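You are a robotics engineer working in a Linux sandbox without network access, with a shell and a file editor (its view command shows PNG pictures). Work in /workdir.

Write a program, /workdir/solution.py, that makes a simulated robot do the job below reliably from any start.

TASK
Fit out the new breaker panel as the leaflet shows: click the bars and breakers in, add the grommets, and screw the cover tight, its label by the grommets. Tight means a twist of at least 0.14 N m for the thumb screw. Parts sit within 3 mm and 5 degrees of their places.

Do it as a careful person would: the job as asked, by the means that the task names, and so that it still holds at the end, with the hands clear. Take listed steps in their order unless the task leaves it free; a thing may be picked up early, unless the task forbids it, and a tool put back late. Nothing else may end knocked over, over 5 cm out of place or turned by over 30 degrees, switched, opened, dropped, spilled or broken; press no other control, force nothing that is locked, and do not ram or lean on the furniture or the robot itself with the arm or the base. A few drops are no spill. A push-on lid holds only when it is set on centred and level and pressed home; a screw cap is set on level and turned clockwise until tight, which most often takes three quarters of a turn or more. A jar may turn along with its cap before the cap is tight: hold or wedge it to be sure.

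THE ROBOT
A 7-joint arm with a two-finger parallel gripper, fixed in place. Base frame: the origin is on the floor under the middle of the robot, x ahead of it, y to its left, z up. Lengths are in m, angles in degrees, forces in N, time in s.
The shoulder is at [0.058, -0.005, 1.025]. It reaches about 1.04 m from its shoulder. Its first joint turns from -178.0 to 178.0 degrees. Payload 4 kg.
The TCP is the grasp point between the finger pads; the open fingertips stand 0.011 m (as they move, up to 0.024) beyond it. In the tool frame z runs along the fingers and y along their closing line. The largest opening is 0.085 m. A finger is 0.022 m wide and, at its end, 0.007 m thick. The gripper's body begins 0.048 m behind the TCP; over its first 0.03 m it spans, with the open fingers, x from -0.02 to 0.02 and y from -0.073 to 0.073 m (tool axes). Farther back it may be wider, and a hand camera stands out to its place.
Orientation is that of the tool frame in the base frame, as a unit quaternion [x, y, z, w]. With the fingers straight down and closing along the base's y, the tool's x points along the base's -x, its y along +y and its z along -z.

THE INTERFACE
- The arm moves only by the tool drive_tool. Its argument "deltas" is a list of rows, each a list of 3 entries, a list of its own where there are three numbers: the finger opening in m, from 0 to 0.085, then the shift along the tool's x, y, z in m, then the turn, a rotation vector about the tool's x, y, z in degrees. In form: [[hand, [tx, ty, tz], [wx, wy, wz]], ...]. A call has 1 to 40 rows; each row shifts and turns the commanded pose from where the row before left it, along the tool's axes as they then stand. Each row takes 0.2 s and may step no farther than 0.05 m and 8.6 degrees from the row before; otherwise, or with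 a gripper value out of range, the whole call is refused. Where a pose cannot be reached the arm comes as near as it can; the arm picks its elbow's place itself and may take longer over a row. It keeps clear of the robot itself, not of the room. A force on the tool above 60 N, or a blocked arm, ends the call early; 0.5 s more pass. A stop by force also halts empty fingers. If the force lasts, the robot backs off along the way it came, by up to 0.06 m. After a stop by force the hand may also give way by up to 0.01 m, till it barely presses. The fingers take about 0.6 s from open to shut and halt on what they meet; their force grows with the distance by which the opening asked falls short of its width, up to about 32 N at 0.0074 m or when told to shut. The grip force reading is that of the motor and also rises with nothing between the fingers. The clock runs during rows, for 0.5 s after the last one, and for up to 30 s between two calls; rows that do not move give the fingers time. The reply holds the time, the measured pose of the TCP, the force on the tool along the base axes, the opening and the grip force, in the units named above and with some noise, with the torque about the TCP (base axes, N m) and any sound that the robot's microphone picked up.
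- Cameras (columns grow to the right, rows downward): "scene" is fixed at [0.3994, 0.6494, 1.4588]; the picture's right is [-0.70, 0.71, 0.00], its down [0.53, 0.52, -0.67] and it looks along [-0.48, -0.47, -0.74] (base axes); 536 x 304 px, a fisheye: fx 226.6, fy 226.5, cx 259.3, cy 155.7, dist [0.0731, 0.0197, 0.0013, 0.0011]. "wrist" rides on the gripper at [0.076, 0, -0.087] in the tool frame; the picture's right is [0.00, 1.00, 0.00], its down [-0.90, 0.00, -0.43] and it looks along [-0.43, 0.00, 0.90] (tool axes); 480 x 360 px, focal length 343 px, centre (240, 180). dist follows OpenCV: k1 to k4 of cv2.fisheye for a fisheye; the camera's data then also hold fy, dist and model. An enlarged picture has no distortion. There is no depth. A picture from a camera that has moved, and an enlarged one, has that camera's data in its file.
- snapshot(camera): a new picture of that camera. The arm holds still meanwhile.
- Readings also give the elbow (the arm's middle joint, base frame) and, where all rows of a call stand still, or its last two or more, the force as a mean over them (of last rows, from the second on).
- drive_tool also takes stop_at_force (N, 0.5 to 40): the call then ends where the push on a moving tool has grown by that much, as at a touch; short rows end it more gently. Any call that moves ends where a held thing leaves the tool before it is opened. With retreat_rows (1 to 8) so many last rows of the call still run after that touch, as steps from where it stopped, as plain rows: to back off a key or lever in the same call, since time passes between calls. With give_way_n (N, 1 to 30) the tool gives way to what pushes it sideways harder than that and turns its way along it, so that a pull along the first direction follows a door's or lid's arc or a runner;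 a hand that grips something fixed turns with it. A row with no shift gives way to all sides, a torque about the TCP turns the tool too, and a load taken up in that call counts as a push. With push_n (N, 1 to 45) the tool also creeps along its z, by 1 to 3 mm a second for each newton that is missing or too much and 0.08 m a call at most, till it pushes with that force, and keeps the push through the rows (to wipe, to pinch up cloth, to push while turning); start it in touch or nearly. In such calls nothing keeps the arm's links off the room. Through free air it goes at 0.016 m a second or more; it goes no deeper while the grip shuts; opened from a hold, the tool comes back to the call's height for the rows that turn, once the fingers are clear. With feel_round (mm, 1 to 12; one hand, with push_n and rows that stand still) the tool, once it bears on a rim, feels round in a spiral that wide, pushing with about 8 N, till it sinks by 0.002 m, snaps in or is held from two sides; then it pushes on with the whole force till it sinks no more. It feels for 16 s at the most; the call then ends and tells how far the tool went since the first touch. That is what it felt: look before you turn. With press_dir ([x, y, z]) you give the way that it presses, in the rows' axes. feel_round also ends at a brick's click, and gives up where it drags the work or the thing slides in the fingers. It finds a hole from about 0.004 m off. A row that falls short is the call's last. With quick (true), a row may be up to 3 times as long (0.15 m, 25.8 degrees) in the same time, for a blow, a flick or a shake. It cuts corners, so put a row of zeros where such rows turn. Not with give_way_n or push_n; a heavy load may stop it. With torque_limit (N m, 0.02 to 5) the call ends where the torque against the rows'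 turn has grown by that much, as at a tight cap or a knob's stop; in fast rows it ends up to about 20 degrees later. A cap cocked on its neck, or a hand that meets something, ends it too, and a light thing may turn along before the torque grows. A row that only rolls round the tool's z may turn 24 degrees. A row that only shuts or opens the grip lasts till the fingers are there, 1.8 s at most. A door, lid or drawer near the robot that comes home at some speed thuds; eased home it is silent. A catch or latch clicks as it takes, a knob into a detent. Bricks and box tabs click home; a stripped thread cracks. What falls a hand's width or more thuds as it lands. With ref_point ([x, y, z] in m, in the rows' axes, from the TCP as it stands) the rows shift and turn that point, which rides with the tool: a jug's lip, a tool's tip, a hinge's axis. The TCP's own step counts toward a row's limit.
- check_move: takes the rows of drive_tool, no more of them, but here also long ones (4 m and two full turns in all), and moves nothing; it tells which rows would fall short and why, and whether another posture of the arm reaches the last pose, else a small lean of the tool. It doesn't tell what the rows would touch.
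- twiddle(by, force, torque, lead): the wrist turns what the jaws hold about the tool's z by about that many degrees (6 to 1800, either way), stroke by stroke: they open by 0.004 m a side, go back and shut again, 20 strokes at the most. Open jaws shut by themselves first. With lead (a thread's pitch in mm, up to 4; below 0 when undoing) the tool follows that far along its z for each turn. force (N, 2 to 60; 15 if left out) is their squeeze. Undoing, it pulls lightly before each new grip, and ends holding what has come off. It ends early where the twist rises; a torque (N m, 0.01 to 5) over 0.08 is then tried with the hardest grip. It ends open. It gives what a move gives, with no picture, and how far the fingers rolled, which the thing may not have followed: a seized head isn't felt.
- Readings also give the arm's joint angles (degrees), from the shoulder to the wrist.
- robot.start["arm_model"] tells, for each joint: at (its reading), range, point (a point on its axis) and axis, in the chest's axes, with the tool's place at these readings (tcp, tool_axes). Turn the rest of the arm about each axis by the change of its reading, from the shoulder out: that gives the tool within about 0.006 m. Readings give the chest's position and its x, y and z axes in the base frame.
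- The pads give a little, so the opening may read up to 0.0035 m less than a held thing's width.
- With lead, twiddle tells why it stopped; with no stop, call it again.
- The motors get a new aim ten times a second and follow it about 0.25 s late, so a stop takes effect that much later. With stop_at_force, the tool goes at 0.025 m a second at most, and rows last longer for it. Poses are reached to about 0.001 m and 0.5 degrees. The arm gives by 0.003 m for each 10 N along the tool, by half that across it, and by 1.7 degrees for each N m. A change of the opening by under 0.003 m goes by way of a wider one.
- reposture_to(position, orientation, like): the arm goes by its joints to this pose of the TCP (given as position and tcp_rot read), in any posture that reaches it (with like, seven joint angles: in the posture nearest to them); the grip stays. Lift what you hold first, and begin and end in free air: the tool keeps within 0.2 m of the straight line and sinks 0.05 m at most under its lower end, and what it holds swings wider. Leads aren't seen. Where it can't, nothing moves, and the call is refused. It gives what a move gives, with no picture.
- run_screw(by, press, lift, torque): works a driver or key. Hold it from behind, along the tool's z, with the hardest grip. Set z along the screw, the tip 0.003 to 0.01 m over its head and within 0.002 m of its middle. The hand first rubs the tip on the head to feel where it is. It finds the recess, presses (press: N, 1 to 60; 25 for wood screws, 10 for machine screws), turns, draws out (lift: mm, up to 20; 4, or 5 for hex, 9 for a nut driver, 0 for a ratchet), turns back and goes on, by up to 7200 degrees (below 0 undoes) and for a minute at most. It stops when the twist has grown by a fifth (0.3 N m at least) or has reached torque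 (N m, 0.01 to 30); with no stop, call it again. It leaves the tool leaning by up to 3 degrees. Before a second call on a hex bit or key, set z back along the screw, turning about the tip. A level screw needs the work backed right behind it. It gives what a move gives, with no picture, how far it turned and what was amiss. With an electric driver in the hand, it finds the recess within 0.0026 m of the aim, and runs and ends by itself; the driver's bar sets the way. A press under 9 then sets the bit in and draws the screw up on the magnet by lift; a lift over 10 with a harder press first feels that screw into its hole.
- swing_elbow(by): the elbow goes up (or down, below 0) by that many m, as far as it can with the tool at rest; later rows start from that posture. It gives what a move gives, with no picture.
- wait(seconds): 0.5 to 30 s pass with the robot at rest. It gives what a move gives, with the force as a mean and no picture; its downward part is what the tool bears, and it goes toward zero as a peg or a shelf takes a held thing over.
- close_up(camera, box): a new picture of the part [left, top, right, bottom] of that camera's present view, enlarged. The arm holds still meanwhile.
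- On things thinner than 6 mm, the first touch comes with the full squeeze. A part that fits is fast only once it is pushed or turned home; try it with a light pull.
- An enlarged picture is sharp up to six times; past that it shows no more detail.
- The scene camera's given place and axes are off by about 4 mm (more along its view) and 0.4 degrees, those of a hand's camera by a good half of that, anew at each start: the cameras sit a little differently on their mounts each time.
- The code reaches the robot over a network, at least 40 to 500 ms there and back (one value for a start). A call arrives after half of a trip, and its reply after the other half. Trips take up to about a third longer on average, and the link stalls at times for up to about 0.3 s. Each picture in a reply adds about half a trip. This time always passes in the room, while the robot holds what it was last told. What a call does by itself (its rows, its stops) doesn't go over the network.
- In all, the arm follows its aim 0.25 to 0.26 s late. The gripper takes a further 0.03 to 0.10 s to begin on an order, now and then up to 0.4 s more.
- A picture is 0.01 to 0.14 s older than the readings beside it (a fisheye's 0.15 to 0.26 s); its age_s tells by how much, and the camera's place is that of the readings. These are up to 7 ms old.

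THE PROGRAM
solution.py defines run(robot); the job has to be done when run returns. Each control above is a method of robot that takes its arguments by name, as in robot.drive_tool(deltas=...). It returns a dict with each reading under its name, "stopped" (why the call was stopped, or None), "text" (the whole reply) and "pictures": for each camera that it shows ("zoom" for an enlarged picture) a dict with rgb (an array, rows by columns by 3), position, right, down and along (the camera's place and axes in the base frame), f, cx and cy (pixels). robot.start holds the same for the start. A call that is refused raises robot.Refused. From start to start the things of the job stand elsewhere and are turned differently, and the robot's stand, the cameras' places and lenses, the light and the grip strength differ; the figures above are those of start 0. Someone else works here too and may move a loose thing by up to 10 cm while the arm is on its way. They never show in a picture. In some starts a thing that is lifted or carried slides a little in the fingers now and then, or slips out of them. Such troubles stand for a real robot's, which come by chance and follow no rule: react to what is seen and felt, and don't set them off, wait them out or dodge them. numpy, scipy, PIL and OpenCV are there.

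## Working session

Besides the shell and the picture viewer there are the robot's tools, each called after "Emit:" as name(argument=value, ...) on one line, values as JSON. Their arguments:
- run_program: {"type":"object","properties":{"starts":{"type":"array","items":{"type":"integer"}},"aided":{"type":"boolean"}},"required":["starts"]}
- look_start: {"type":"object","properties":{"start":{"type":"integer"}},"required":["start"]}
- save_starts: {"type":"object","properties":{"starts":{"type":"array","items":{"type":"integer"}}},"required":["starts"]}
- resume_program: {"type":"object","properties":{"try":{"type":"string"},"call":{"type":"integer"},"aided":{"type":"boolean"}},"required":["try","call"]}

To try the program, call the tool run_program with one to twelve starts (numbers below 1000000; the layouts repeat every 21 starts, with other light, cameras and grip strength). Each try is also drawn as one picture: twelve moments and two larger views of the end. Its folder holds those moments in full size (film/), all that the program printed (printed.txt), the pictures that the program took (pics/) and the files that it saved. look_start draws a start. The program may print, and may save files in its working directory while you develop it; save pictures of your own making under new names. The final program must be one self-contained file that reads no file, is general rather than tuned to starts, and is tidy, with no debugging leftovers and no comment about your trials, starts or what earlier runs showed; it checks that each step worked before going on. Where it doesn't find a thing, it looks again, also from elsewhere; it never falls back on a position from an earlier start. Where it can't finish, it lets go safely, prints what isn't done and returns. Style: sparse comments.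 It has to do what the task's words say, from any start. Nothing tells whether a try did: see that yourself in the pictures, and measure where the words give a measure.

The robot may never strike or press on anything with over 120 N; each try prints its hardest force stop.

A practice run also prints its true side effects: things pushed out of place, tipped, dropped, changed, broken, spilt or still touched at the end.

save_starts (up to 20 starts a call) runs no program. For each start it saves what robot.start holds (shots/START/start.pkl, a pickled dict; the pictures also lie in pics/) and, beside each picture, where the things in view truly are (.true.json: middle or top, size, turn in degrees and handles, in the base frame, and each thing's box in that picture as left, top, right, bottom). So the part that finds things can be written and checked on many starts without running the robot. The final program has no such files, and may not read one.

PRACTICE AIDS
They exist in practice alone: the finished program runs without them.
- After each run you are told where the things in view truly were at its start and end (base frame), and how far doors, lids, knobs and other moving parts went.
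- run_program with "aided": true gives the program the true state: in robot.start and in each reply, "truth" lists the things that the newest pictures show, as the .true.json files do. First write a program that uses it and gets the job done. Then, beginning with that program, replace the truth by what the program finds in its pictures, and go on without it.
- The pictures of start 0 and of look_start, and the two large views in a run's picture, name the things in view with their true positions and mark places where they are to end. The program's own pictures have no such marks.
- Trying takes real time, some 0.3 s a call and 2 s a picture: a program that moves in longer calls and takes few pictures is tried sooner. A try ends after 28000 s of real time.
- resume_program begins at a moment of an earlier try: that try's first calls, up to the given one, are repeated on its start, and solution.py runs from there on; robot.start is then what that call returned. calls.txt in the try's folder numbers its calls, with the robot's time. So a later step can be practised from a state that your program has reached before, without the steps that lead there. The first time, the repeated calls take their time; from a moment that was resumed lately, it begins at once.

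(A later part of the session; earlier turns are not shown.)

```bash
cd /workdir; cat src/a_geometry.py src/b_shapes.py
```

```text
"""Fits out the bar breaker panel: bars, breakers, grommets, cover, thumb screws."""
import contextlib
import functools
import itertools

import cv2
import numpy as np
from scipy.ndimage import maximum_filter1d
from scipy.spatial.transform import Rotation

MM = 0.001
EYE = np.eye(3)
UP = EYE[2]


# ---------------------------------------------------------------- geometry

def unit(v):
    v = np.asarray(v, float)
    return v / (np.linalg.norm(v, axis=-1, keepdims=True) + 1e-12)


def turn(vector):
    flat = np.array(vector, float).reshape(-1, 3)
    return (Rotation.from_rotvec(flat, degrees=True).as_matrix() if len(flat) else flat).reshape(np.shape(vector) + (3,))


def about(axis, degrees):
    return turn(np.multiply.outer(degrees, EYE[axis]))


def turn_vector(R):
    return Rotation.from_matrix(R).as_rotvec(degrees=True)


def angle_of(R):
    return np.degrees(np.arccos(np.clip((np.trace(R, axis1=-2, axis2=-1) - 1) / 2, -1, 1)))


def between(a, b):
    return np.degrees(np.arccos(np.clip(np.sum(unit(a) * unit(b), -1), -1, 1)))


def swing(a, b):
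    """The least turn that takes direction a to b, as a vector."""
    axis = np.cross(a, b)
    if np.linalg.norm(axis) < 1e-9:
        axis = np.cross(a, EYE[np.argmin(np.abs(a))])
    return unit(axis) * between(a, b)


def plumb(R):
    """The nearest turn whose z points straight down."""
    return turn(swing(R[:, 2], -UP)) @ R


def transposed(R):
    return np.swapaxes(R, -1, -2)


class Pose:
    """One rigid pose, or an array of them."""

    def __init__(self, p=(0, 0, 0), R=EYE):
        self.p, self.R = np.array(p, float), np.array(R, float)

    def __mul__(self, other):
        return Pose(self.p + (self.R @ other.p[..., None])[..., 0], self.R @ other.R)

    def __getitem__(self, index):
        return Pose(self.p[index], self.R[index])

    def __len__(self):
        return len(self.p)

    def inverse(self):
        back = transposed(self.R)
        return Pose(-(back @ self.p[..., None])[..., 0], back)

    def of(self, points):
        points = np.asarray(points, float)
        if self.p.ndim == 1:
            return points @ self.R.T + self.p
        return points @ transposed(self.R) + self.p[:, None]

    def moved(self, by):
        return Pose(self.p + by, self.R)

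    def raised(self, by):
        return self.moved(UP * by)

    def backed(self, by):
        return self.moved(-self.R[..., 2] * by)

    @property
    def yaw(self):
        return np.degrees(np.arctan2(self.R[1, 0], self.R[0, 0]))

    @staticmethod
    def stack(poses):
        return Pose([q.p for q in poses], [q.R for q in poses])

    @staticmethod
    def join(arrays):
        return Pose(np.concatenate([q.p for q in arrays]), np.concatenate([q.R for q in arrays]))


class Solids:
    """Oriented blocks; a round one is a cylinder about its z."""

    def __init__(self, centre, R, half, colour, round_):
        self.centre, self.R, self.half, self.colour, self.round = centre, R, half, colour, round_

    @staticmethod
    def of(rows):
        a = np.array([tuple(r) + (0,) * (8 - len(r)) for r in rows], float).reshape(-1, 8)
        ends = a[:, :6].reshape(-1, 3, 2) * MM
        return Solids(ends.mean(2), np.tile(EYE, (len(a), 1, 1)), np.abs(ends[..., 1] - ends[..., 0]) / 2,
                      a[:, 6].astype(int), a[:, 7] > 0)

    @staticmethod
    def join(items):
        items = [s.fields() for s in items] or [Solids.of([]).fields()]
        return Solids(*map(np.concatenate, zip(*items)))

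    def fields(self):
        return self.centre, self.R, self.half, self.colour, self.round

    def __getitem__(self, index):
        return Solids(*[f[index] for f in self.fields()])

    def __len__(self):
        return len(self.centre)

    def at(self, pose):
        return Solids(pose.of(self.centre), pose.R @ self.R, self.half, self.colour, self.round)

    def corners(self):
        signs = np.array(list(itertools.product((-1, 1), repeat=3)))
        return self.centre[:, None] + (signs * self.half[:, None]) @ transposed(self.R)

    def hull(self):
        """Corners of the blocks and points on the cylinders' rims."""
        rim = np.array([(np.cos(a), np.sin(a), z) for a in np.arange(16) * np.pi / 8 for z in (-1, 1)])
        rims = [centre + (rim * half) @ R.T for centre, R, half, _, _ in zip(*self[self.round].fields())]
        return np.concatenate([self[~self.round].corners().reshape(-1, 3)] + rims)

    def distances(self, points):
        """Signed distances, points by blocks."""
        q = np.einsum('pbi,bij->pbj', points[:, None] - self.centre, self.R)
        d = np.abs(q) - self.half
        d[:, self.round, :2] = (np.linalg.norm(q[..., :2], axis=-1) - self.half[:, 0])[:, self.round, None]
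        return np.linalg.norm(np.maximum(d, 0), axis=-1) + np.minimum(d.max(-1), 0)

    def hit(self, i, origin, rays):
        """How far along each ray block i is met; infinite for a miss."""
        o, v, half = (origin - self.centre[i]) @ self.R[i], rays @ self.R[i] + 1e-12, self.half[i]
        a, b = (-half - o) / v, (half - o) / v
        near, far = np.minimum(a, b), np.maximum(a, b)
        if self.round[i]:
            vv = v[..., 0] ** 2 + v[..., 1] ** 2
            mid = -(v[..., :2] @ o[:2]) / vv
            chord = mid ** 2 - (o[:2] @ o[:2] - half[0] ** 2) / vv
            chord = np.sign(chord) * np.sqrt(np.abs(chord))
            near[..., 0], far[..., 0] = mid - chord, mid + chord
        near = np.maximum(np.maximum(near[..., 0], near[..., 1]), near[..., 2])
        far = np.minimum(np.minimum(far[..., 0], far[..., 1]), far[..., 2])
        return np.where((near < far) & (far > 0), near, np.inf)

    def blocks(self, eye, points, slack):
        """Which points are hidden from the eye."""
        hidden = np.zeros(len(points), bool)
        if len(points):
            rays, far = unit(points - eye), np.linalg.norm(points - eye, axis=1)
            along = (self.centre - eye) @ rays.T
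            aside = np.sum((self.centre - eye) ** 2, 1)[:, None] - along ** 2
            for i in np.nonzero((aside < np.sum(self.half ** 2, 1)[:, None]).any(1))[0]:
                hidden |= self.hit(i, eye, rays) < far - slack
        return hidden


def gaps(body, poses, world, limit=0.03):
    """The gap between each block of the body and the world at each pose, up to limit; below 0 they overlap."""
    result = np.full((len(poses), len(body)), limit)
    extent = (np.abs(world.R) @ world.half[..., None])[..., 0] + limit
    world_low, world_high = world.centre - extent, world.centre + extent
    for first in range(0, len(poses), 400):
        part = poses[first:first + 400]
        centres, axes = part.of(body.centre), part.R[:, None] @ body.R
        extent = (np.abs(axes) @ body.half[..., None])[..., 0]
        low, high = centres - extent, centres + extent
        k, j = np.nonzero(((low.min(0)[:, None] < world_high) & (high.max(0)[:, None] > world_low)).all(-1))
        n, pair = np.nonzero(((low[:, k] < world_high[j]) & (high[:, k] > world_low[j])).all(-1))
        k, j = k[pair], j[pair]
        t, a, b = np.einsum('ni,nij->nj', centres[n, k] - world.centre[j], world.R[j]), world.half[j], body.half[k]
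        C = transposed(world.R[j]) @ axes[n, k]
        A = np.abs(C)
        gap = np.maximum((np.abs(t) - a - np.einsum('nij,nj->ni', A, b)).max(1),
                         (np.abs(np.einsum('ni,nij->nj', t, C)) - b - np.einsum('ni,nij->nj', a, A)).max(1))
        n, k, t, a, b, C, A, gap = [x[gap < limit] for x in (n, k, t, a, b, C, A, gap)]
        for i in range(3):
            u, v = (i + 1) % 3, (i + 2) % 3
            length = np.sqrt(np.maximum(1 - C[:, i] ** 2, 1e-4))
            apart = np.abs(t[:, v, None] * C[:, u] - t[:, u, None] * C[:, v]) - a[:, u, None] * A[:, v] - a[:, v, None] * A[:, u] \
                - b[:, [1, 2, 0]] * A[:, i][:, [2, 0, 1]] - b[:, [2, 0, 1]] * A[:, i][:, [1, 2, 0]]
            gap = np.maximum(gap, np.where(length > 0.05, apart / length, -1).max(1))
        np.minimum.at(result, (first + n, k), gap)
    return result


# ---------------------------------------------------------------- shapes (mm)

WOOD, PALE, GREY, BLACK, RED, BLUE, YELLOW, GREEN, WHITE, BRASS, STEEL, OTHER = range(12)


def ring(centre, radius, axis=2, sign=1, count=10):
    """A round mark on a face, as edge rows: point, tangent, two normals, smooth, weight."""
    u, v, n = EYE[(axis + 1) % 3], EYE[(axis + 2) % 3], EYE[axis] * sign
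    a = (np.arange(count)[:, None] + 0.5) * 2 * np.pi / count
    out, along = np.cos(a) * u + np.sin(a) * v, np.cos(a) * v - np.sin(a) * u
    return [np.r_[(centre + radius * o) * MM, t, n, n, 0] for o, t in zip(out, along)]


class Shape:
    """Blocks, with points sampled on their edges and faces for matching with pictures."""

    def __init__(self, name, rows, key, step, marks=(), same=(EYE,), rests=(EYE,), paint=(), bevel=0, twins=()):
        self.name, self.key, self.step, self.same, self.rests = name, key, step * MM, np.array(same), np.array(rests)
        self.solids, self.looks, self.bevel = Solids.of(rows), Solids.of(list(rows) + list(paint)), bevel * MM
        self.twins, self.corners = list(twins), self.solids.hull()
        self.middle = (self.corners.min(0) + self.corners.max(0)) / 2
        self.radius = np.linalg.norm(self.corners - self.middle, axis=1).max()
        self.colours = sorted(set(self.looks.colour))
        shuffled = np.random.default_rng(0).permutation
        self.edges = shuffled(self.sample_edges(self.step) + list(marks))
        self.skin = shuffled(self.sample_skin(self.step))

    def apart(self, turns, R):
        """The angles between turns of the shape, its symmetry aside."""
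        return angle_of(transposed(turns)[..., None, :, :] @ (R @ self.same)).min(-1)

    def colour_at(self, points):
        inside = self.looks.distances(points) < 0
        last = len(self.looks) - 1 - inside[:, ::-1].argmax(1)
        return np.where(inside.any(1), self.looks.colour[last], -1)

    def sample_edges(self, step):
        rows, s = [], self.looks
        for centre, half, round_ in zip(s.centre, s.half, s.round):
            if round_:
                count = 24
                for a in np.arange(count) * 360 / count:
                    out, along = about(2, a).T[:2]
                    for end in (-1, 1) if half[0] > step or a % 45 == 0 else ():
                        rows.append(np.r_[centre + out * half[0] + UP * end * half[2], along, out, UP * end, 0])
                    for z in (-0.6, 0, 0.6) if half[2] > step else ():
                        rows.append(np.r_[centre + out * half[0] + UP * z * half[2], UP,
                                          about(2, a - 180 / count)[:, 0], about(2, a + 180 / count)[:, 0], 1])
                continue
            for axis, i, j in itertools.product(range(3), (-1, 1), (-1, 1)):
                n, m = EYE[(axis + 1) % 3] * i, EYE[(axis + 2) % 3] * j
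                count = int(2 * half[axis] / step + 0.6)
                for t in (np.arange(count) + 0.5) * 2 / max(count, 1) - 1:
                    rows.append(np.r_[centre + (n + m + EYE[axis] * t) * half, EYE[axis], n, m, 0])
        rows = np.array(rows)
        P, n, m = rows[:, :3], rows[:, 6:9] * 4e-5, rows[:, 9:12] * 4e-5
        own, above, beside, across = [self.colour_at(P + i * n + j * m) for i, j in ((-1, -1), (1, -1), (-1, 1), (1, 1))]
        hidden = (above >= 0) & (beside >= 0)
        seamless = ((above == own) | (beside == own) | (above == across) & (above >= 0) & (across == own)
                    | (beside == across) & (beside >= 0) & (across == own))
        rows[above >= 0, 6:9] = rows[above >= 0, 9:12]
        rows[beside >= 0, 9:12] = rows[beside >= 0, 6:9]
        return list(rows[(rows[:, 12] > 0) | ~hidden & ~seamless])

    def sample_skin(self, step):
        """Rows of point, normal, area and colour."""
        rows, s = [], self.looks
        for centre, half, colour, round_ in zip(s.centre, s.half, s.colour, s.round):
            counts = np.maximum((2 * half / step / 1.3).round().astype(int), 1)
            ticks = [((np.arange(c) + 0.5) * 2 / c - 1) * h for c, h in zip(counts, half)]
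            for axis, sign in itertools.product((2,) if round_ else range(3), (-1, 1)):
                spots = np.array(list(itertools.product(*ticks[:axis], [sign * half[axis]], *ticks[axis + 1:])))
                area = 4 * half.prod() / half[axis] / len(spots)
                rows += [np.r_[centre + q, EYE[axis] * sign, area, colour] for q in spots
                         if not round_ or np.hypot(*q[:2]) < half[0] * 0.9]
            for out, z in itertools.product(about(2, np.arange(0, 360, 30))[:, :, 0], ticks[2]) if round_ else ():
                rows.append(np.r_[centre + out * half[0] + UP * z, out, np.pi * half[0] * half[2] / 3 / counts[2], colour])
        rows = np.array(rows)
        return rows[self.colour_at(rows[:, :3] + rows[:, 3:6] * 4e-5) < 0]

    def turned(self, pose, R):
        """The pose after a turn, or each of several, about the shape's middle, in its own axes."""
        return pose * Pose(self.middle - R @ self.middle, R)

    def levelled(self, pose, floor):
        """The nearest pose in which the shape rests flat on the floor, if there is one close by."""
        turns = (pose.R @ self.same)[:, None] @ transposed(self.rests)
        i, j = np.unravel_index(turns[..., 2, 2].argmax(), turns.shape[:2])
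        if turns[i, j, 2, 2] < 0.985 or abs(pose.of(self.corners)[:, 2].min() - floor) > 0.005:
            return None
        return self.resting(*pose.of(self.middle)[:2], floor, turn(swing(turns[i, j, :, 2], UP)) @ pose.R)

    def resting(self, x, y, floor, R):
        """The pose with that turn whose middle is over x, y and whose lowest point is on the floor."""
        p = np.array([x, y, 0.0]) - R @ self.middle
        p[2] = floor - (self.corners @ R[2]).min()
        return Pose(p, R)


def mirrored(x0, x1, y0, y1, *rest, x=(1, -1), y=(1, -1)):
    return [(i * x0, i * x1, j * y0, j * y1, *rest) for i in x for j in y]


def disc(x, y, radius, z0, z1, colour):
    return x - radius, x + radius, y - radius, y + radius, z0, z1, colour, 1


RIM, BUS, SEAT, NOTCH, PITCH = 66, 14, 32, 42, 19
HANDLE = (-35, 35, 48, 56, 3, 25)
HOLES = [(i * 147, j * 82) for i, j in ((-1, -1), (1, 1), (1, -1), (-1, 1))]
SIDES = [EYE, about(1, 90), about(1, -90), about(0, 90), about(0, -90), about(0, 180)]
HALF_TURNS = [EYE, about(2, 180), about(0, 180), about(1, 180)]


def panel_shape():
    rows = [(-160, 160, -95, 95, 1, 6, GREY), (-160, 160, 91, 95, 1, RIM, GREY), (-160, 160, -95, -91, 1, NOTCH, GREY),
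            (-115, 115, -42.7, 42.7, 6, BUS, BLACK)]
    rows += mirrored(156, 160, -95, 95, 1, RIM, GREY, y=(1,)) + mirrored(138, 156, 73, 91, 51, RIM, GREY)
    rows += mirrored(10.5, 69.5, -95, -91, NOTCH, RIM, GREY, y=(1,)) + mirrored(90.5, 160, -95, -91, NOTCH, RIM, GREY, y=(1,))
    rows += mirrored(-118, 118, 39.3, 42.7, 6, 20.3, BLACK, x=(1,)) + mirrored(160, 182, -12, 12, 0, 3, STEEL, y=(1,))
    rows += [disc(x, 0, 5, 3, 5, STEEL) for x in (-172, 172)]
    for y, colour in ((65, WHITE), (-65, GREEN)):
        rows += [(-73.5, 73.5, y - 9.5, y + 9.5, 6, SEAT, colour)]
        for wall in ((70.5, 73.5, y - 9.5, y + 9.5), (25, 73.5, y - 9.5, y - 6.5), (25, 73.5, y + 6.5, y + 9.5)):
            rows += mirrored(*wall, SEAT, 37.5, colour, y=(1,))
    paint = [(x - 1.4, x + 1.4, 12.5, 27.5, BUS, 20.5, OTHER) for x in np.arange(-5.5, 6) * PITCH]
    marks = [row for x, y in HOLES for row in ring((x, y, RIM), 2.75, count=12)]
    return Shape('panel', rows, GREEN, 8, marks, paint=paint)


def breaker_shape(name, poles, colour):
    w, t = poles * PITCH / 2 - 0.5, 5 if poles == 1 else 14.5
    rows = [(-w, w, -38, 38, 0, 49.5, BLACK), (-w, w, -22, 22, 49.5, 60, colour), (-t, t, -11.8, -3.8, 60, 70, colour)]
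    paint = [disc((i - (poles - 1) / 2) * PITCH, -31, 3.6, 49.5, 49.7, STEEL) for i in range(poles)]
    return Shape(name, rows, colour, 5, rests=SIDES[:5], paint=paint, bevel=1.3, twins=[about(2, 180)])


def bar_shape(name, colour):
    xs = np.arange(-60, 61, 12)
    marks = [row for x in xs for side in (1, -1) for row in ring((x, 6 * side, 7), 1.8, 1, side, 4)]
    return Shape(name, [(-70, 70, -6, 6, 0, 14, colour)], colour, 6, marks, HALF_TURNS[:2], [SIDES[i] for i in (0, 1, 3, 5)],
                 [disc(x, 0, 3.4, 14, 15.6, colour) for x in xs], 0.8, about(0, [90, 180, 270]))


def cover_shape():
    rows = mirrored(-160, 160, 23, 95, 0, 3, GREY, x=(1,)) + mirrored(115, 160, -23, 23, 0, 3, GREY, y=(1,))
    rows += [HANDLE + (BLACK,)]
    marks = [row for x, y in HOLES for row in ring((x, y, 3), 3.5, count=12)]
    return Shape('cover', rows, GREY, 10, marks, paint=[(-114, 114, -73, -29.3, 3, 3.2, WHITE)], bevel=0.5)


PANEL = panel_shape()
GROUND_BAR, NEUTRAL_BAR = bar_shape('ground bar', BRASS), bar_shape('neutral bar', STEEL)
MAIN, DOUBLE = breaker_shape('main breaker', 2, BLACK), breaker_shape('double breaker', 2, GREEN)
RED_20, BLUE_15, YELLOW_GF = [breaker_shape(name + ' breaker', 1, colour)
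                              for name, colour in (('red', RED), ('blue', BLUE), ('yellow', YELLOW))]
GROMMET = Shape('grommet', mirrored(-15, 15, 2.5, 6.5, 0, 24, BLACK, x=(1,)) + [(-10, 10, -2.5, 2.5, 0, 24, BLACK)],
                BLACK, 3.5, same=HALF_TURNS, rests=[SIDES[i] for i in (0, 1, 3)], bevel=1.2, twins=[about(1, 90)])
COVER = cover_shape()
SCREW = Shape('thumb screw', [disc(0, 0, *part, STEEL) for part in ((9.5, 18.5, 28), (6.2, 12, 13.3), (4, 13.3, 18.5), (2.4, 0, 12))],
              STEEL, 3.5, same=about(2, np.arange(0, 360, 15)), rests=[SIDES[i] for i in (0, 1, 5)], bevel=0.5)
LEAFLET = Shape('leaflet', [(-210, 210, 0, 300, -4, 0, WHITE)], WHITE, 14, rests=[about(0, 60)])
STRIP = Shape('screw strip', [(-85, 85, -14, 14, 0, 16, PALE)], PALE, 8, same=HALF_TURNS[:2])
REST = Shape('cover rest', [(-80, 80, -8, 8, 0, 18, PALE)], PALE, 8, same=HALF_TURNS[:2])
KINDS = ((RED_20, BLUE_15, YELLOW_GF), (MAIN, DOUBLE), (GROUND_BAR, NEUTRAL_BAR))
BENCH = Solids.of([(-650, 650, -275, 400, -100, 0, WOOD), (-1500, 1500, 400, 500, 0, 1000, OTHER),
                   (680, 800, -1500, 1500, 0, 1000, OTHER)])


def fingertip(opening):
    """How far the fingertips stand beyond the TCP."""
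    return np.interp(opening, [0, 0.02, 0.03, 0.044, 0.06, 0.072, 0.085],
                     [0.0243, 0.0243, 0.0236, 0.0219, 0.0187, 0.0154, 0.0109])


def hand_shape(opening):
    """The first four blocks are the fingers' ends."""
    y, z = opening / 2 / MM, fingertip(opening) / MM
    rows = mirrored(-11, 11, y, y + 7.5, z - 6, z, BLACK, x=(1,)) + mirrored(-11, 11, y, y + 13, z - 42, z - 6, BLACK, x=(1,))
    rows += mirrored(-15, 15, y + 2, y + 31, z - 58, z - 42, BLACK, x=(1,))
    rows += mirrored(-20, 20, max(y - 12, 0), max(y + 31, 50), -48, z - 50, BLACK, x=(1,))
    reach = max(y + 31, 63)
    rows += [(-20, 20, -reach, reach, -93, -48, BLACK), (-56, -30, -16, 16, -120, -77, BLACK),
             (35, 99, -15, 15, -122, -77, BLACK), (30, 80, -49, 49, -172, -123, BLACK),
             (-37, 37, -37, 37, -150, -90, BLACK), (-45, 45, -45, 45, -355, -150, BLACK)]
    return Solids.of(rows)
```

```bash
cd /workdir; cat src/c_vision.py
```

```text
# ---------------------------------------------------------------- pictures

# Colour, share, then mean and spread of log red/green, log blue/green and log brightness, all relative to the table.
TONES = np.array([
    (WOOD, 0, 0.2, -0.03, 0.06, -0.60, 0.03, 0.05, 0.30), (WOOD, 0, 0.8, 0.00, 0.00, 0.00, 0.02, 0.03, 0.14),
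    (PALE, 0, 0.8, -0.03, 0.03, 0.43, 0.03, 0.04, 0.13), (PALE, 0, 0.2, -0.10, 0.12, 0.42, 0.02, 0.07, 0.10),
    (PALE, 1, 1.0, 0.02, 0.01, -0.67, 0.03, 0.05, 0.18), (GREY, 0, 1.0, -0.13, 0.22, 0.05, 0.02, 0.03, 0.25),
    (GREY, 1, 0.2, -0.22, 0.27, -0.78, 0.06, 0.05, 0.22), (GREY, 1, 0.8, -0.14, 0.23, -0.38, 0.03, 0.04, 0.23),
    (BLACK, 0, 0.2, -0.13, 0.25, -1.33, 0.03, 0.04, 0.27), (BLACK, 0, 0.8, -0.11, 0.21, -0.54, 0.02, 0.03, 0.25),
    (BLACK, 1, 1.0, -0.06, 0.15, -0.95, 0.04, 0.06, 0.22), (RED, 0, 1.0, 0.53, 0.17, -0.15, 0.27, 0.03, 0.30),
    (RED, 1, 1.0, 0.78, 0.12, -0.84, 0.08, 0.05, 0.16), (BLUE, 0, 1.0, -0.27, 0.58, -0.14, 0.07, 0.10, 0.22),
    (BLUE, 1, 1.0, -0.31, 0.64, -0.85, 0.07, 0.06, 0.22), (YELLOW, 0, 1.0, 0.05, -0.67, 0.07, 0.04, 0.19, 0.15),
    (YELLOW, 1, 1.0, 0.11, -0.83, -0.53, 0.03, 0.16, 0.20), (GREEN, 0, 1.0, -0.48, -0.09, -0.21, 0.08, 0.06, 0.13),
    (GREEN, 1, 1.0, -0.37, 0.06, -0.95, 0.09, 0.08, 0.41), (WHITE, 0, 1.0, -0.11, 0.19, 0.48, 0.02, 0.03, 0.15),
    (WHITE, 1, 1.0, -0.10, 0.15, 0.18, 0.02, 0.04, 0.35), (BRASS, 0, 0.6, 0.00, -0.20, 0.17, 0.04, 0.06, 0.21),
    (BRASS, 0, 0.4, -0.09, 0.00, 0.43, 0.03, 0.13, 0.15), (BRASS, 1, 0.7, 0.13, -0.34, -0.63, 0.03, 0.08, 0.15),
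    (BRASS, 1, 0.3, 0.05, -0.15, -0.34, 0.04, 0.09, 0.29), (STEEL, 0, 0.2, -0.18, 0.27, 0.00, 0.04, 0.05, 0.15),
    (STEEL, 0, 0.8, -0.12, 0.21, 0.37, 0.02, 0.03, 0.27), (STEEL, 1, 0.8, -0.02, 0.04, -0.34, 0.02, 0.04, 0.23),
    (STEEL, 1, 0.2, -0.09, 0.16, 0.04, 0.03, 0.04, 0.33), (OTHER, 0, 0.5, -0.10, 0.10, -0.40, 0.25, 0.30, 0.60),
], np.float32)
TABLE_TONE = np.array([0.14, -0.23, 5.15], np.float32)


def camera_pose(picture):
    u, _, v = np.linalg.svd(np.array([picture['right'], picture['down'], picture['along']], float).T)
    return Pose(picture['position'], u @ v)


def tones_of(rgb):
    r, g, b = np.moveaxis(np.log(rgb.astype(np.float32) + 20), -1, 0)
    return np.stack([r - g, b - g, (r + g + b) / 3], -1)


def table_tone(tones, guess):
    """The commonest wood-like tone of a picture, or the guess where it shows too little wood."""
    tones = tones[::3, ::3].reshape(-1, 3)
    tone = guess
    for spread in ((0.05, 0.07, 0.3), (0.035, 0.05, 0.2), (0.025, 0.035, 0.15), (0.02, 0.03, 0.12)):
        weights = np.exp(-0.5 * (((tones - tone) / spread) ** 2).sum(1))
        if weights.mean() < 0.008:
            return guess
        tone = (weights @ tones / weights.sum()).astype(np.float32)
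    return tone


class View:
    """A wrist picture, prepared for matching. Colours and depths are kept at half size."""

    def __init__(self, picture, arm):
        self.arm, self.tool, self.rgb = arm, arm.reading, picture['rgb']
        self.lens = self.tool.inverse() * camera_pose(picture)
        self.f, self.centre = picture['f'], np.array([picture['cx'], picture['cy']]) - 0.5
        self.size = np.array(self.rgb.shape[1::-1])
        self.fingers = hand_shape(arm.width)[:8].at(arm.pose)
        smooth = cv2.GaussianBlur(self.rgb.astype(np.float32), (0, 0), 0.7)
        dx, dy = cv2.Sobel(smooth, -1, 1, 0, scale=1 / 8), cv2.Sobel(smooth, -1, 0, 1, scale=1 / 8)
        xx, xy, yy = (dx * dx).mean(2), (dx * dy).mean(2), (dy * dy).mean(2)
        field = np.dstack([xx - yy, 2 * xy]) / (xx + yy + (2.5 + 0.025 * smooth.mean(2)) ** 2)[..., None]
        self.field = cv2.resize(field, None, fx=0.5, fy=0.5, interpolation=cv2.INTER_AREA)
        self.busy = np.linalg.norm(self.field, axis=2).ravel()
        tones = tones_of(cv2.resize(self.rgb, None, fx=0.5, fy=0.5, interpolation=cv2.INTER_AREA))
        self.tone = table_tone(tones, arm.tone)
        odds = np.zeros((OTHER + 1, 2) + tones.shape[:2], np.float32)
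        tones = np.moveaxis(tones - self.tone, -1, 0).copy()
        for colour, side, share, *row in TONES:
            z = sum(((tones[i] - row[i]) / row[i + 3]) ** 2 for i in range(3))
            z = np.square(1 / (1 + z / 9))
            odds[int(colour), int(side)] += share / np.prod(row[3:]) * z * z * z
        self.odds = (odds / odds.sum((0, 1))).astype(np.float16)
        self.depth = self.expected = self.world = None

    @property
    def pose(self):
        return Pose(self.tool.p, self.arm.bias @ self.tool.R) * self.lens * self.arm.mount

    def project(self, points):
        q = self.pose.inverse().of(points)
        return q[..., :2] / np.maximum(q[..., 2:], 1e-3) * self.f + self.centre, q[..., 2]

    def rays(self, pixels):
        return np.concatenate([(pixels - self.centre) / self.f, np.ones(pixels.shape[:-1] + (1,))], -1) @ self.pose.R.T

    def shows(self, points, margin=0):
        pixels, depth = self.project(points)
        return (depth > 0.03) & np.all((pixels >= margin) & (pixels <= self.size - 1 - margin), -1)

    def expect(self, world):
        """Renders what is known, so that only the rest counts as evidence."""
        self.world, eye = world, self.pose.p
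        shape = self.odds.shape[2:]
        rays = self.rays(np.dstack(np.meshgrid(np.arange(shape[1]), np.arange(shape[0]))) * 2 + 0.5)
        self.depth, colours = np.full(shape, 9, np.float32), np.full(shape, OTHER)
        solids = Solids.join([world, self.fingers])
        pixels, depth = self.project(solids.corners())
        low = np.where(depth.min(1, keepdims=True) > 0.01, pixels.min(1) // 2, 0)
        high = np.where(depth.min(1, keepdims=True) > 0.01, pixels.max(1) // 2 + 2, self.size)
        low, high = [np.clip(a, 0, shape[::-1]).astype(int) for a in (low, high)]
        for i in np.nonzero((high > low).all(1) & (depth.max(1) > 0))[0]:
            part = np.s_[low[i, 1]:high[i, 1], low[i, 0]:high[i, 0]]
            far = solids.hit(i, eye, rays[part]) * (i < len(world) or 1e-3)
            nearer = far < self.depth[part]
            self.depth[part][nearer], colours[part][nearer] = far[nearer], solids.colour[i]
        points = rays * self.depth[..., None]
        normals = np.cross(np.gradient(points, axis=0), np.gradient(points, axis=1))
        self.labels = colours * 2 + (np.abs(unit(normals)[..., 2]) < 0.6)
        self.expected = np.where(colours == OTHER, 0.3, 0).astype(np.float32)
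        for label in np.unique(self.labels):
            near = cv2.dilate((self.labels == label).astype(np.uint8), np.ones((3, 3)))
            self.expected = np.maximum(self.expected, near * self.odds[label // 2, label % 2])
        self.depth[[0, -1]], self.depth[:, [0, -1]] = 0, 0
        return self

    def gain(self, colour):
        """By how much each pixel looks more like a top or a side of this colour than like what is expected there."""
        return np.clip(np.log((self.odds[colour].astype(np.float32) + 0.005) / (self.expected + 0.012)) / 2.5, -1, 1)

    def outline(self, shape, pose):
        """The shape's edge rows that the picture can show, moved onto the rounding of the edges."""
        rows, eye = shape.edges, pose.inverse().of(self.pose.p)
        a, b = [np.sum((eye - rows[:, :3]) * rows[:, i:i + 3], 1) for i in (6, 9)]
        seen = np.where(rows[:, 12] > 0, a * b < 0, np.maximum(a, b) > 0.01) & self.shows(pose.of(rows[:, :3]), 4)
        others = Solids.join([shape.solids.at(pose), self.fingers] + [self.world] * (self.world is not None))
        seen[seen] = ~others.blocks(self.pose.p, pose.of(rows[seen, :3]), 0.001)
        rows, a, b = rows[seen], a[seen, None], b[seen, None]
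        n, m = rows[:, 6:9], rows[:, 9:12]
        out = unit(np.where(a * b < 0, n * np.abs(b) + m * np.abs(a), n + m))
        rows[:, :3] += shape.bevel * (out - n - m) * (np.sum(n * m, 1, keepdims=True) < 0.5)
        return rows

    def match(self, rows, pose, reach):
        """For each edge row, the plane through the eye that holds the picture's edge, and its strength.
        Over a long reach the rows first vote on one shift for all."""
        points = pose.of(rows[:, :3])
        pixels, depth = self.project(points)
        along = unit(self.project(points + rows[:, 3:6] @ pose.R.T * 1e-4)[0] - pixels)
        across = along[:, ::-1] * [1, -1]
        scale = self.f / np.median(depth)
        spread, leap = max(min(reach, 0.0015) * scale, 0.9), int(reach * scale * 1.3) * (reach > 0.002)
        steps = np.arange(-int(2 * spread + 1.5 * leap) - 3, int(2 * spread + 1.5 * leap) + 4)
        grid = pixels[:, None, None] + steps[:, None, None] * across[:, None, None] \
            + np.array([-1.5, 0, 1.5])[:, None] * along[:, None, None]
        grid = grid.reshape(len(rows), -1, 2).astype(np.float32)
        profile = cv2.remap(self.rgb, grid, None, cv2.INTER_LINEAR, borderMode=cv2.BORDER_REPLICATE)
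        profile = profile.reshape(len(rows), -1, 3, 3).mean(2)
        slope = np.sqrt(((profile[:, 2:] - profile[:, :-2]) ** 2).mean(-1))
        left, mid, right = slope[:, :-2], slope[:, 1:-1], slope[:, 2:]
        offsets = steps[2:-2] + 0.5 * (left - right) / np.minimum(left - 2 * mid + right, -1e-6)
        strength = mid / (mid + 10 + 0.1 * profile[:, 2:-2].mean(-1)) * ((mid >= left) & (mid > right))
        index, shift = np.arange(len(rows)), 0
        if leap:
            votes = cv2.GaussianBlur(strength, (0, 1), 0.5 + 0.0004 * scale)
            shifts = np.array(list(itertools.product(np.linspace(-leap, leap, 2 * min(leap, 12) + 1), repeat=2)))
            sums = votes[index, (shifts @ across.T).round().astype(int) - steps[2]].sum(1)
            shift = across @ shifts[np.argmax(sums * (1 - 0.05 * (shifts ** 2).sum(1) / leap ** 2))][:, None]
        best = index, np.argmax(strength * np.exp(-0.5 * ((offsets - shift) / spread) ** 2), 1)
        found = pixels + np.clip(offsets[best], steps[0], steps[-1])[:, None] * across
        return points, unit(np.cross(self.rays(found), self.rays(found + along))), strength[best], depth / self.f


FLAT, FREE = (0.01, 0.01, 1e-5, 1e-5, 1e-5, 0.2), (0.01, 0.01, 0.01, 0.2, 0.2, 0.2)


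def align(shape, pose, views, slack, reaches=(3, 2, 1.5, 1, 0.7, 0.5), axes=EYE, calibrate=False):
    """Fits the pose to the pictures' edges, held back by slack (m, rad); also tells how well each edge point fits."""
    outlines = [(view, view.outline(shape, pose)) for view in views]
    outlines = [(view, rows) for view, rows in outlines if len(rows) > 3]
    if not outlines:
        return pose, np.zeros(1)
    arm = views[0].arm
    prior = np.diag(np.r_[slack, (0.003,) * 3 + (0.005,) * 6 if calibrate else ()] ** -2.0)
    for part in np.s_[:3, :3], np.s_[3:6, 3:6]:
        prior[part] = axes @ prior[part] @ axes.T
    total = np.zeros(len(prior))
    if calibrate:
        total[6:] = np.r_[arm.mount.p, np.radians(turn_vector([arm.mount.R, arm.bias])).ravel()]
    for reach in np.array(reaches) * MM:
        H, g, fits = prior, prior @ total, []
        middle = pose.of(shape.middle)
        for view, rows in outlines:
            points, normals, strength, grain = view.match(rows, pose, reach)
            eye = view.pose
            miss = np.sum(normals * (points - eye.p), 1)
            J = np.c_[normals, np.cross(points - middle, normals)]
            if calibrate:
                J = np.c_[J, -normals @ eye.R, -np.cross(points - eye.p, normals) @ eye.R,
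                          -np.cross(points - view.tool.p, normals)]
            weights = strength ** 2 / (1 + (miss / np.maximum(0.7 * reach, 0.6 * grain)) ** 2) ** 2 / (grain + 0.0005) ** 2
            H, g = H + J.T * weights @ J, g + J.T @ (weights * miss)
            fits.append(np.minimum(2.2 * strength, 1) * np.exp(-0.5 * (miss / (0.7 * grain + 0.0004)) ** 2))
        step = -np.linalg.solve(H, g)
        total += step
        R = turn(np.degrees(step[3:6]))
        pose = Pose(middle + step[:3] + R @ (pose.p - middle), R @ pose.R)
        if calibrate:
            arm.mount = arm.mount * Pose(step[6:9], turn(np.degrees(step[9:12])))
            arm.bias = turn(np.degrees(step[12:])) @ arm.bias
    return pose, np.concatenate(fits)


class Evidence:
    """Scores many poses of one shape against some pictures."""

    def __init__(self, shape, views, random):
        self.shape, self.views, self.random, self.clutter = shape, views, random, 1.0 * (shape.radius > 0.04)
        self.gains = [np.array([view.gain(c) for c in shape.colours]) for view in views]

    def rivals(self):
        """The evidence for the shapes that differ from this one in colour alone."""
        return [Evidence(other, self.views, self.random) for kind in KINDS if self.shape in kind
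                for other in kind if other is not self.shape]

    def pixels(self, view, seen, points):
        q = points.astype(np.float32) @ transposed(seen.R).astype(np.float32) + seen.p[:, None].astype(np.float32)
        scale = np.float32(view.f / 2) / np.maximum(q[..., 2], np.float32(0.01))
        height, width = view.depth.shape
        u = np.clip(q[..., 0] * scale + np.float32(view.centre[0] / 2 + 0.25), 0, width - 1).astype(np.int32)
        v = np.clip(q[..., 1] * scale + np.float32(view.centre[1] / 2 + 0.25), 0, height - 1).astype(np.int32)
        index = v * width + u
        return index, q[..., 2] < view.depth.ravel()[index] + np.float32(0.003), q

    def terms(self, poses, count):
        """Colour evidence, area seen, edge evidence, edge length seen and the plain area that shows edges."""
        shape = self.shape
        skin, edges = shape.skin[:count], shape.edges[:count]
        layer = 2 * np.searchsorted(shape.colours, skin[:, 7]) + (poses.R[:, 2] @ skin[:, 3:6].T < 0.6)
        share = skin[:, 6] * shape.skin[:, 6].sum() / skin[:, 6].sum()
        result = np.zeros((5, len(poses)))
        for view, gains in zip(self.views, self.gains):
            seen = view.pose.inverse() * poses
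            n = np.nonzero(view.shows(poses.of([shape.middle])[:, 0], -shape.radius * view.f / 0.25))[0]
            seen = seen[n]
            eye = seen.inverse().p
            far = np.linalg.norm(eye, axis=1)[:, None]

            def facing(rows, i):
                return (eye @ rows[:, i:i + 3].T - np.sum(rows[:, :3] * rows[:, i:i + 3], 1)) / far

            index, free, _ = self.pixels(view, seen, skin[:, :3])
            area = np.maximum(facing(skin, 3), 0) * free
            result[0, n] += (gains.ravel()[index + layer[n] * view.depth.size] * area) @ share
            result[1, n] += area @ share
            result[4, n] += (view.busy[index] * area) @ (share * (skin[:, 7] == BLACK))
            index, free, q = self.pixels(view, seen, edges[:, :3])
            a, b = facing(edges, 6), facing(edges, 9)
            free = free * np.where(a * b < 0, 1, (a > 0) * (edges[:, 12] == 0) * 0.7)
            t = edges[:, 3:6].astype(np.float32) @ transposed(seen.R).astype(np.float32)
            du, dv = t[..., 0] * q[..., 2] - q[..., 0] * t[..., 2], t[..., 1] * q[..., 2] - q[..., 1] * t[..., 2]
            field = view.field.reshape(-1, 2)[index]
            agree = (field[..., 0] * (dv * dv - du * du) - 2 * field[..., 1] * du * dv) / (du * du + dv * dv + 1e-12)
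            length = shape.step * len(shape.edges) / len(edges)
            result[2, n] += (agree * free).sum(1) * length
            result[3, n] += free.sum(1) * length
        return result

    def score(self, poses, count):
        colour, _, edge, length, busy = np.concatenate(
            [self.terms(poses[first:first + 4000], count) for first in range(0, len(poses), 4000)], 1)
        return colour + (edge - 0.15 * length) * 1.5 * self.shape.step - self.clutter * busy

    def guesses(self, count, turns, floor, within):
        """Poses that put a random telling point of the shape on a random pixel of its colour."""
        shape, random, poses = self.shape, self.random, []
        anchors = shape.skin[shape.skin[:, 7] == shape.key]
        maps = []
        for view, gains in zip(self.views, self.gains):
            gain = cv2.blur(gains[shape.colours.index(shape.key)].max(0), (2, 2)) * (view.depth > 0.01)
            v, u = np.nonzero(gain > 0.3)
            rays = view.rays(np.c_[u, v] * 2 + 0.5)
            keep = within(view.pose.p + rays * ((floor.level + 0.03 - view.pose.p[2]) / rays[:, 2])[:, None])
            maps.append((rays[keep], gain[v, u][keep] ** 2 / view.f ** 2))
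        whole = sum(weights.sum() for _, weights in maps)
        for view, (rays, weights) in zip(self.views, maps):
            n = int(count * weights.sum() / (whole + 1e-12))
            if n:
                rays, R = rays[random.choice(len(rays), n, p=weights / weights.sum())], turns(n)
                rows = anchors[random.integers(len(anchors), size=(n, 5))]
                facing = -np.einsum('nki,nji,nj->nk', rows[..., 3:6], R, rays) + random.random((n, 5))
                arm = np.einsum('nij,nj->ni', R, rows[np.arange(n), facing.argmax(1), :3])
                height = floor.level - (R[:, 2] @ shape.corners.T).min(1) + floor.spread * random.random(n)
                for _ in range(2):
                    reach = (height + arm[:, 2] - view.pose.p[2]) / rays[:, 2]
                    guess = Pose(view.pose.p + rays * reach[:, None] - arm, R)
                    height = floor.drop(shape, guess).p[:, 2]
                poses.append(floor.drop(shape, guess))
        return Pose.join(poses) if poses else None

    def climb(self, poses, floor, tumble, sizes):
        """Improves each pose by random steps of these sizes."""
        shape, random, n, tries = self.shape, self.random, len(poses), 36
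        for size in sizes:
            trial = poses[np.repeat(np.arange(n), tries)]
            spin = random.normal(size=(n * tries, 3)) * [tumble, tumble, 1] * size * min(1.5 / shape.radius ** 0.7, 14)
            spin[1::tries] = 180 * (trial.R[1::tries, :, 2] if tumble else UP)
            shift = random.normal(size=(n * tries, 3)) * size * (0.002 + 0.16 * shape.corners.std(0))
            spin[::tries], shift[::tries], shift[1::tries] = 0, 0, 0
            spin[2::3] *= 0.2
            R = turn(spin) @ trial.R
            middle = trial.of([shape.middle])[:, 0] + np.einsum('nij,nj->ni', trial.R, shift)
            trial = floor.drop(shape, Pose(middle - R @ shape.middle, R))
            scores = self.score(trial, 110 if size > 0.25 else 260).reshape(n, tries)
            poses = trial[np.arange(n) * tries + scores.argmax(1)]
        return poses, scores.max(1)

    def unlike(self, poses, scores, count, crowd):
        """The best poses that differ from each other, with no more than a crowd of them at one place."""
        middles, chosen = poses.of([self.shape.middle])[:, 0], []
        for i in np.argsort(-scores)[:400 + 8 * count]:
            close = np.linalg.norm(middles[chosen] - middles[i], axis=1) < 0.5 * self.shape.radius + 0.005
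            alike = self.shape.apart(poses.R[chosen], poses.R[i]) < 25
            if not (close & alike).any() and close.sum() < crowd and len(chosen) < count:
                chosen.append(i)
        return poses[chosen]

    def search(self, turns, floor, within, count=3000, keep=8, tumble=False):
        """The likeliest poses, the best first."""
        poses, sizes = self.guesses(count, turns, floor, within), (1, 0.8, 0.6, 0.45, 0.3, 0.2, 0.13, 0.08)
        if poses is None:
            return []
        scores = self.score(poses, 70)
        if tumble:
            poses, scores = self.climb(self.unlike(poses, scores, 10 * keep, 5 * keep), floor, tumble, (1, 1, 0.8, 0.6, 0.5))
        poses, scores = self.climb(self.unlike(poses, scores, keep, 2 + 4 * tumble), floor, tumble, sizes * (1 + tumble))
        return [poses[i] for i in np.argsort(-scores) if scores[i] > 0]


class Floor:
    """Where a thing comes to rest: on a level, or on the known solids over it."""

    def __init__(self, level, solids=None, centre=None):
        self.level, self.spread, self.heights = level, 0, None
        if solids is not None:
            self.corner = centre[:2] - 0.4
            grid = np.dstack(np.meshgrid(*[np.arange(400) * 0.002 + c for c in self.corner], indexing='ij'))
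            self.heights = np.full(grid.shape[:2], level)
            for i, corners in enumerate(solids.corners()):
                low, high = [np.clip((a[:2] - self.corner) / 0.002, 0, 400).astype(int)
                             for a in (corners.min(0), corners.max(0) + 0.002)]
                part, eye = np.s_[low[0]:high[0], low[1]:high[1]], np.r_[corners.mean(0)[:2], level + 50]
                rays = (np.dstack([grid[part], np.full(grid[part].shape[:2], level)]) - eye) / 50
                self.heights[part] = np.maximum(self.heights[part], eye[2] - solids.hit(i, eye, rays))
            self.heights, self.spread = cv2.erode(self.heights, np.ones((2, 2))), 0.06

    def drop(self, shape, poses):
        """The poses, moved up or down till they touch; on a heap they may sink in a little."""
        height = self.level - (poses.R[:, 2] @ shape.corners.T).min(1)
        if self.heights is not None:
            points = poses.of(shape.skin[:120, :3])
            cells = np.clip((points[..., :2] - self.corner) / 0.002 + 1, 0, 399).astype(int)
            top = (self.heights[cells[..., 0], cells[..., 1]] - points[..., 2]).max(1) + poses.p[:, 2]
            height = np.maximum(height, np.clip(poses.p[:, 2], top - 0.012, top + 0.002))
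        return Pose(np.c_[poses.p[:, :2], height], poses.R)
```

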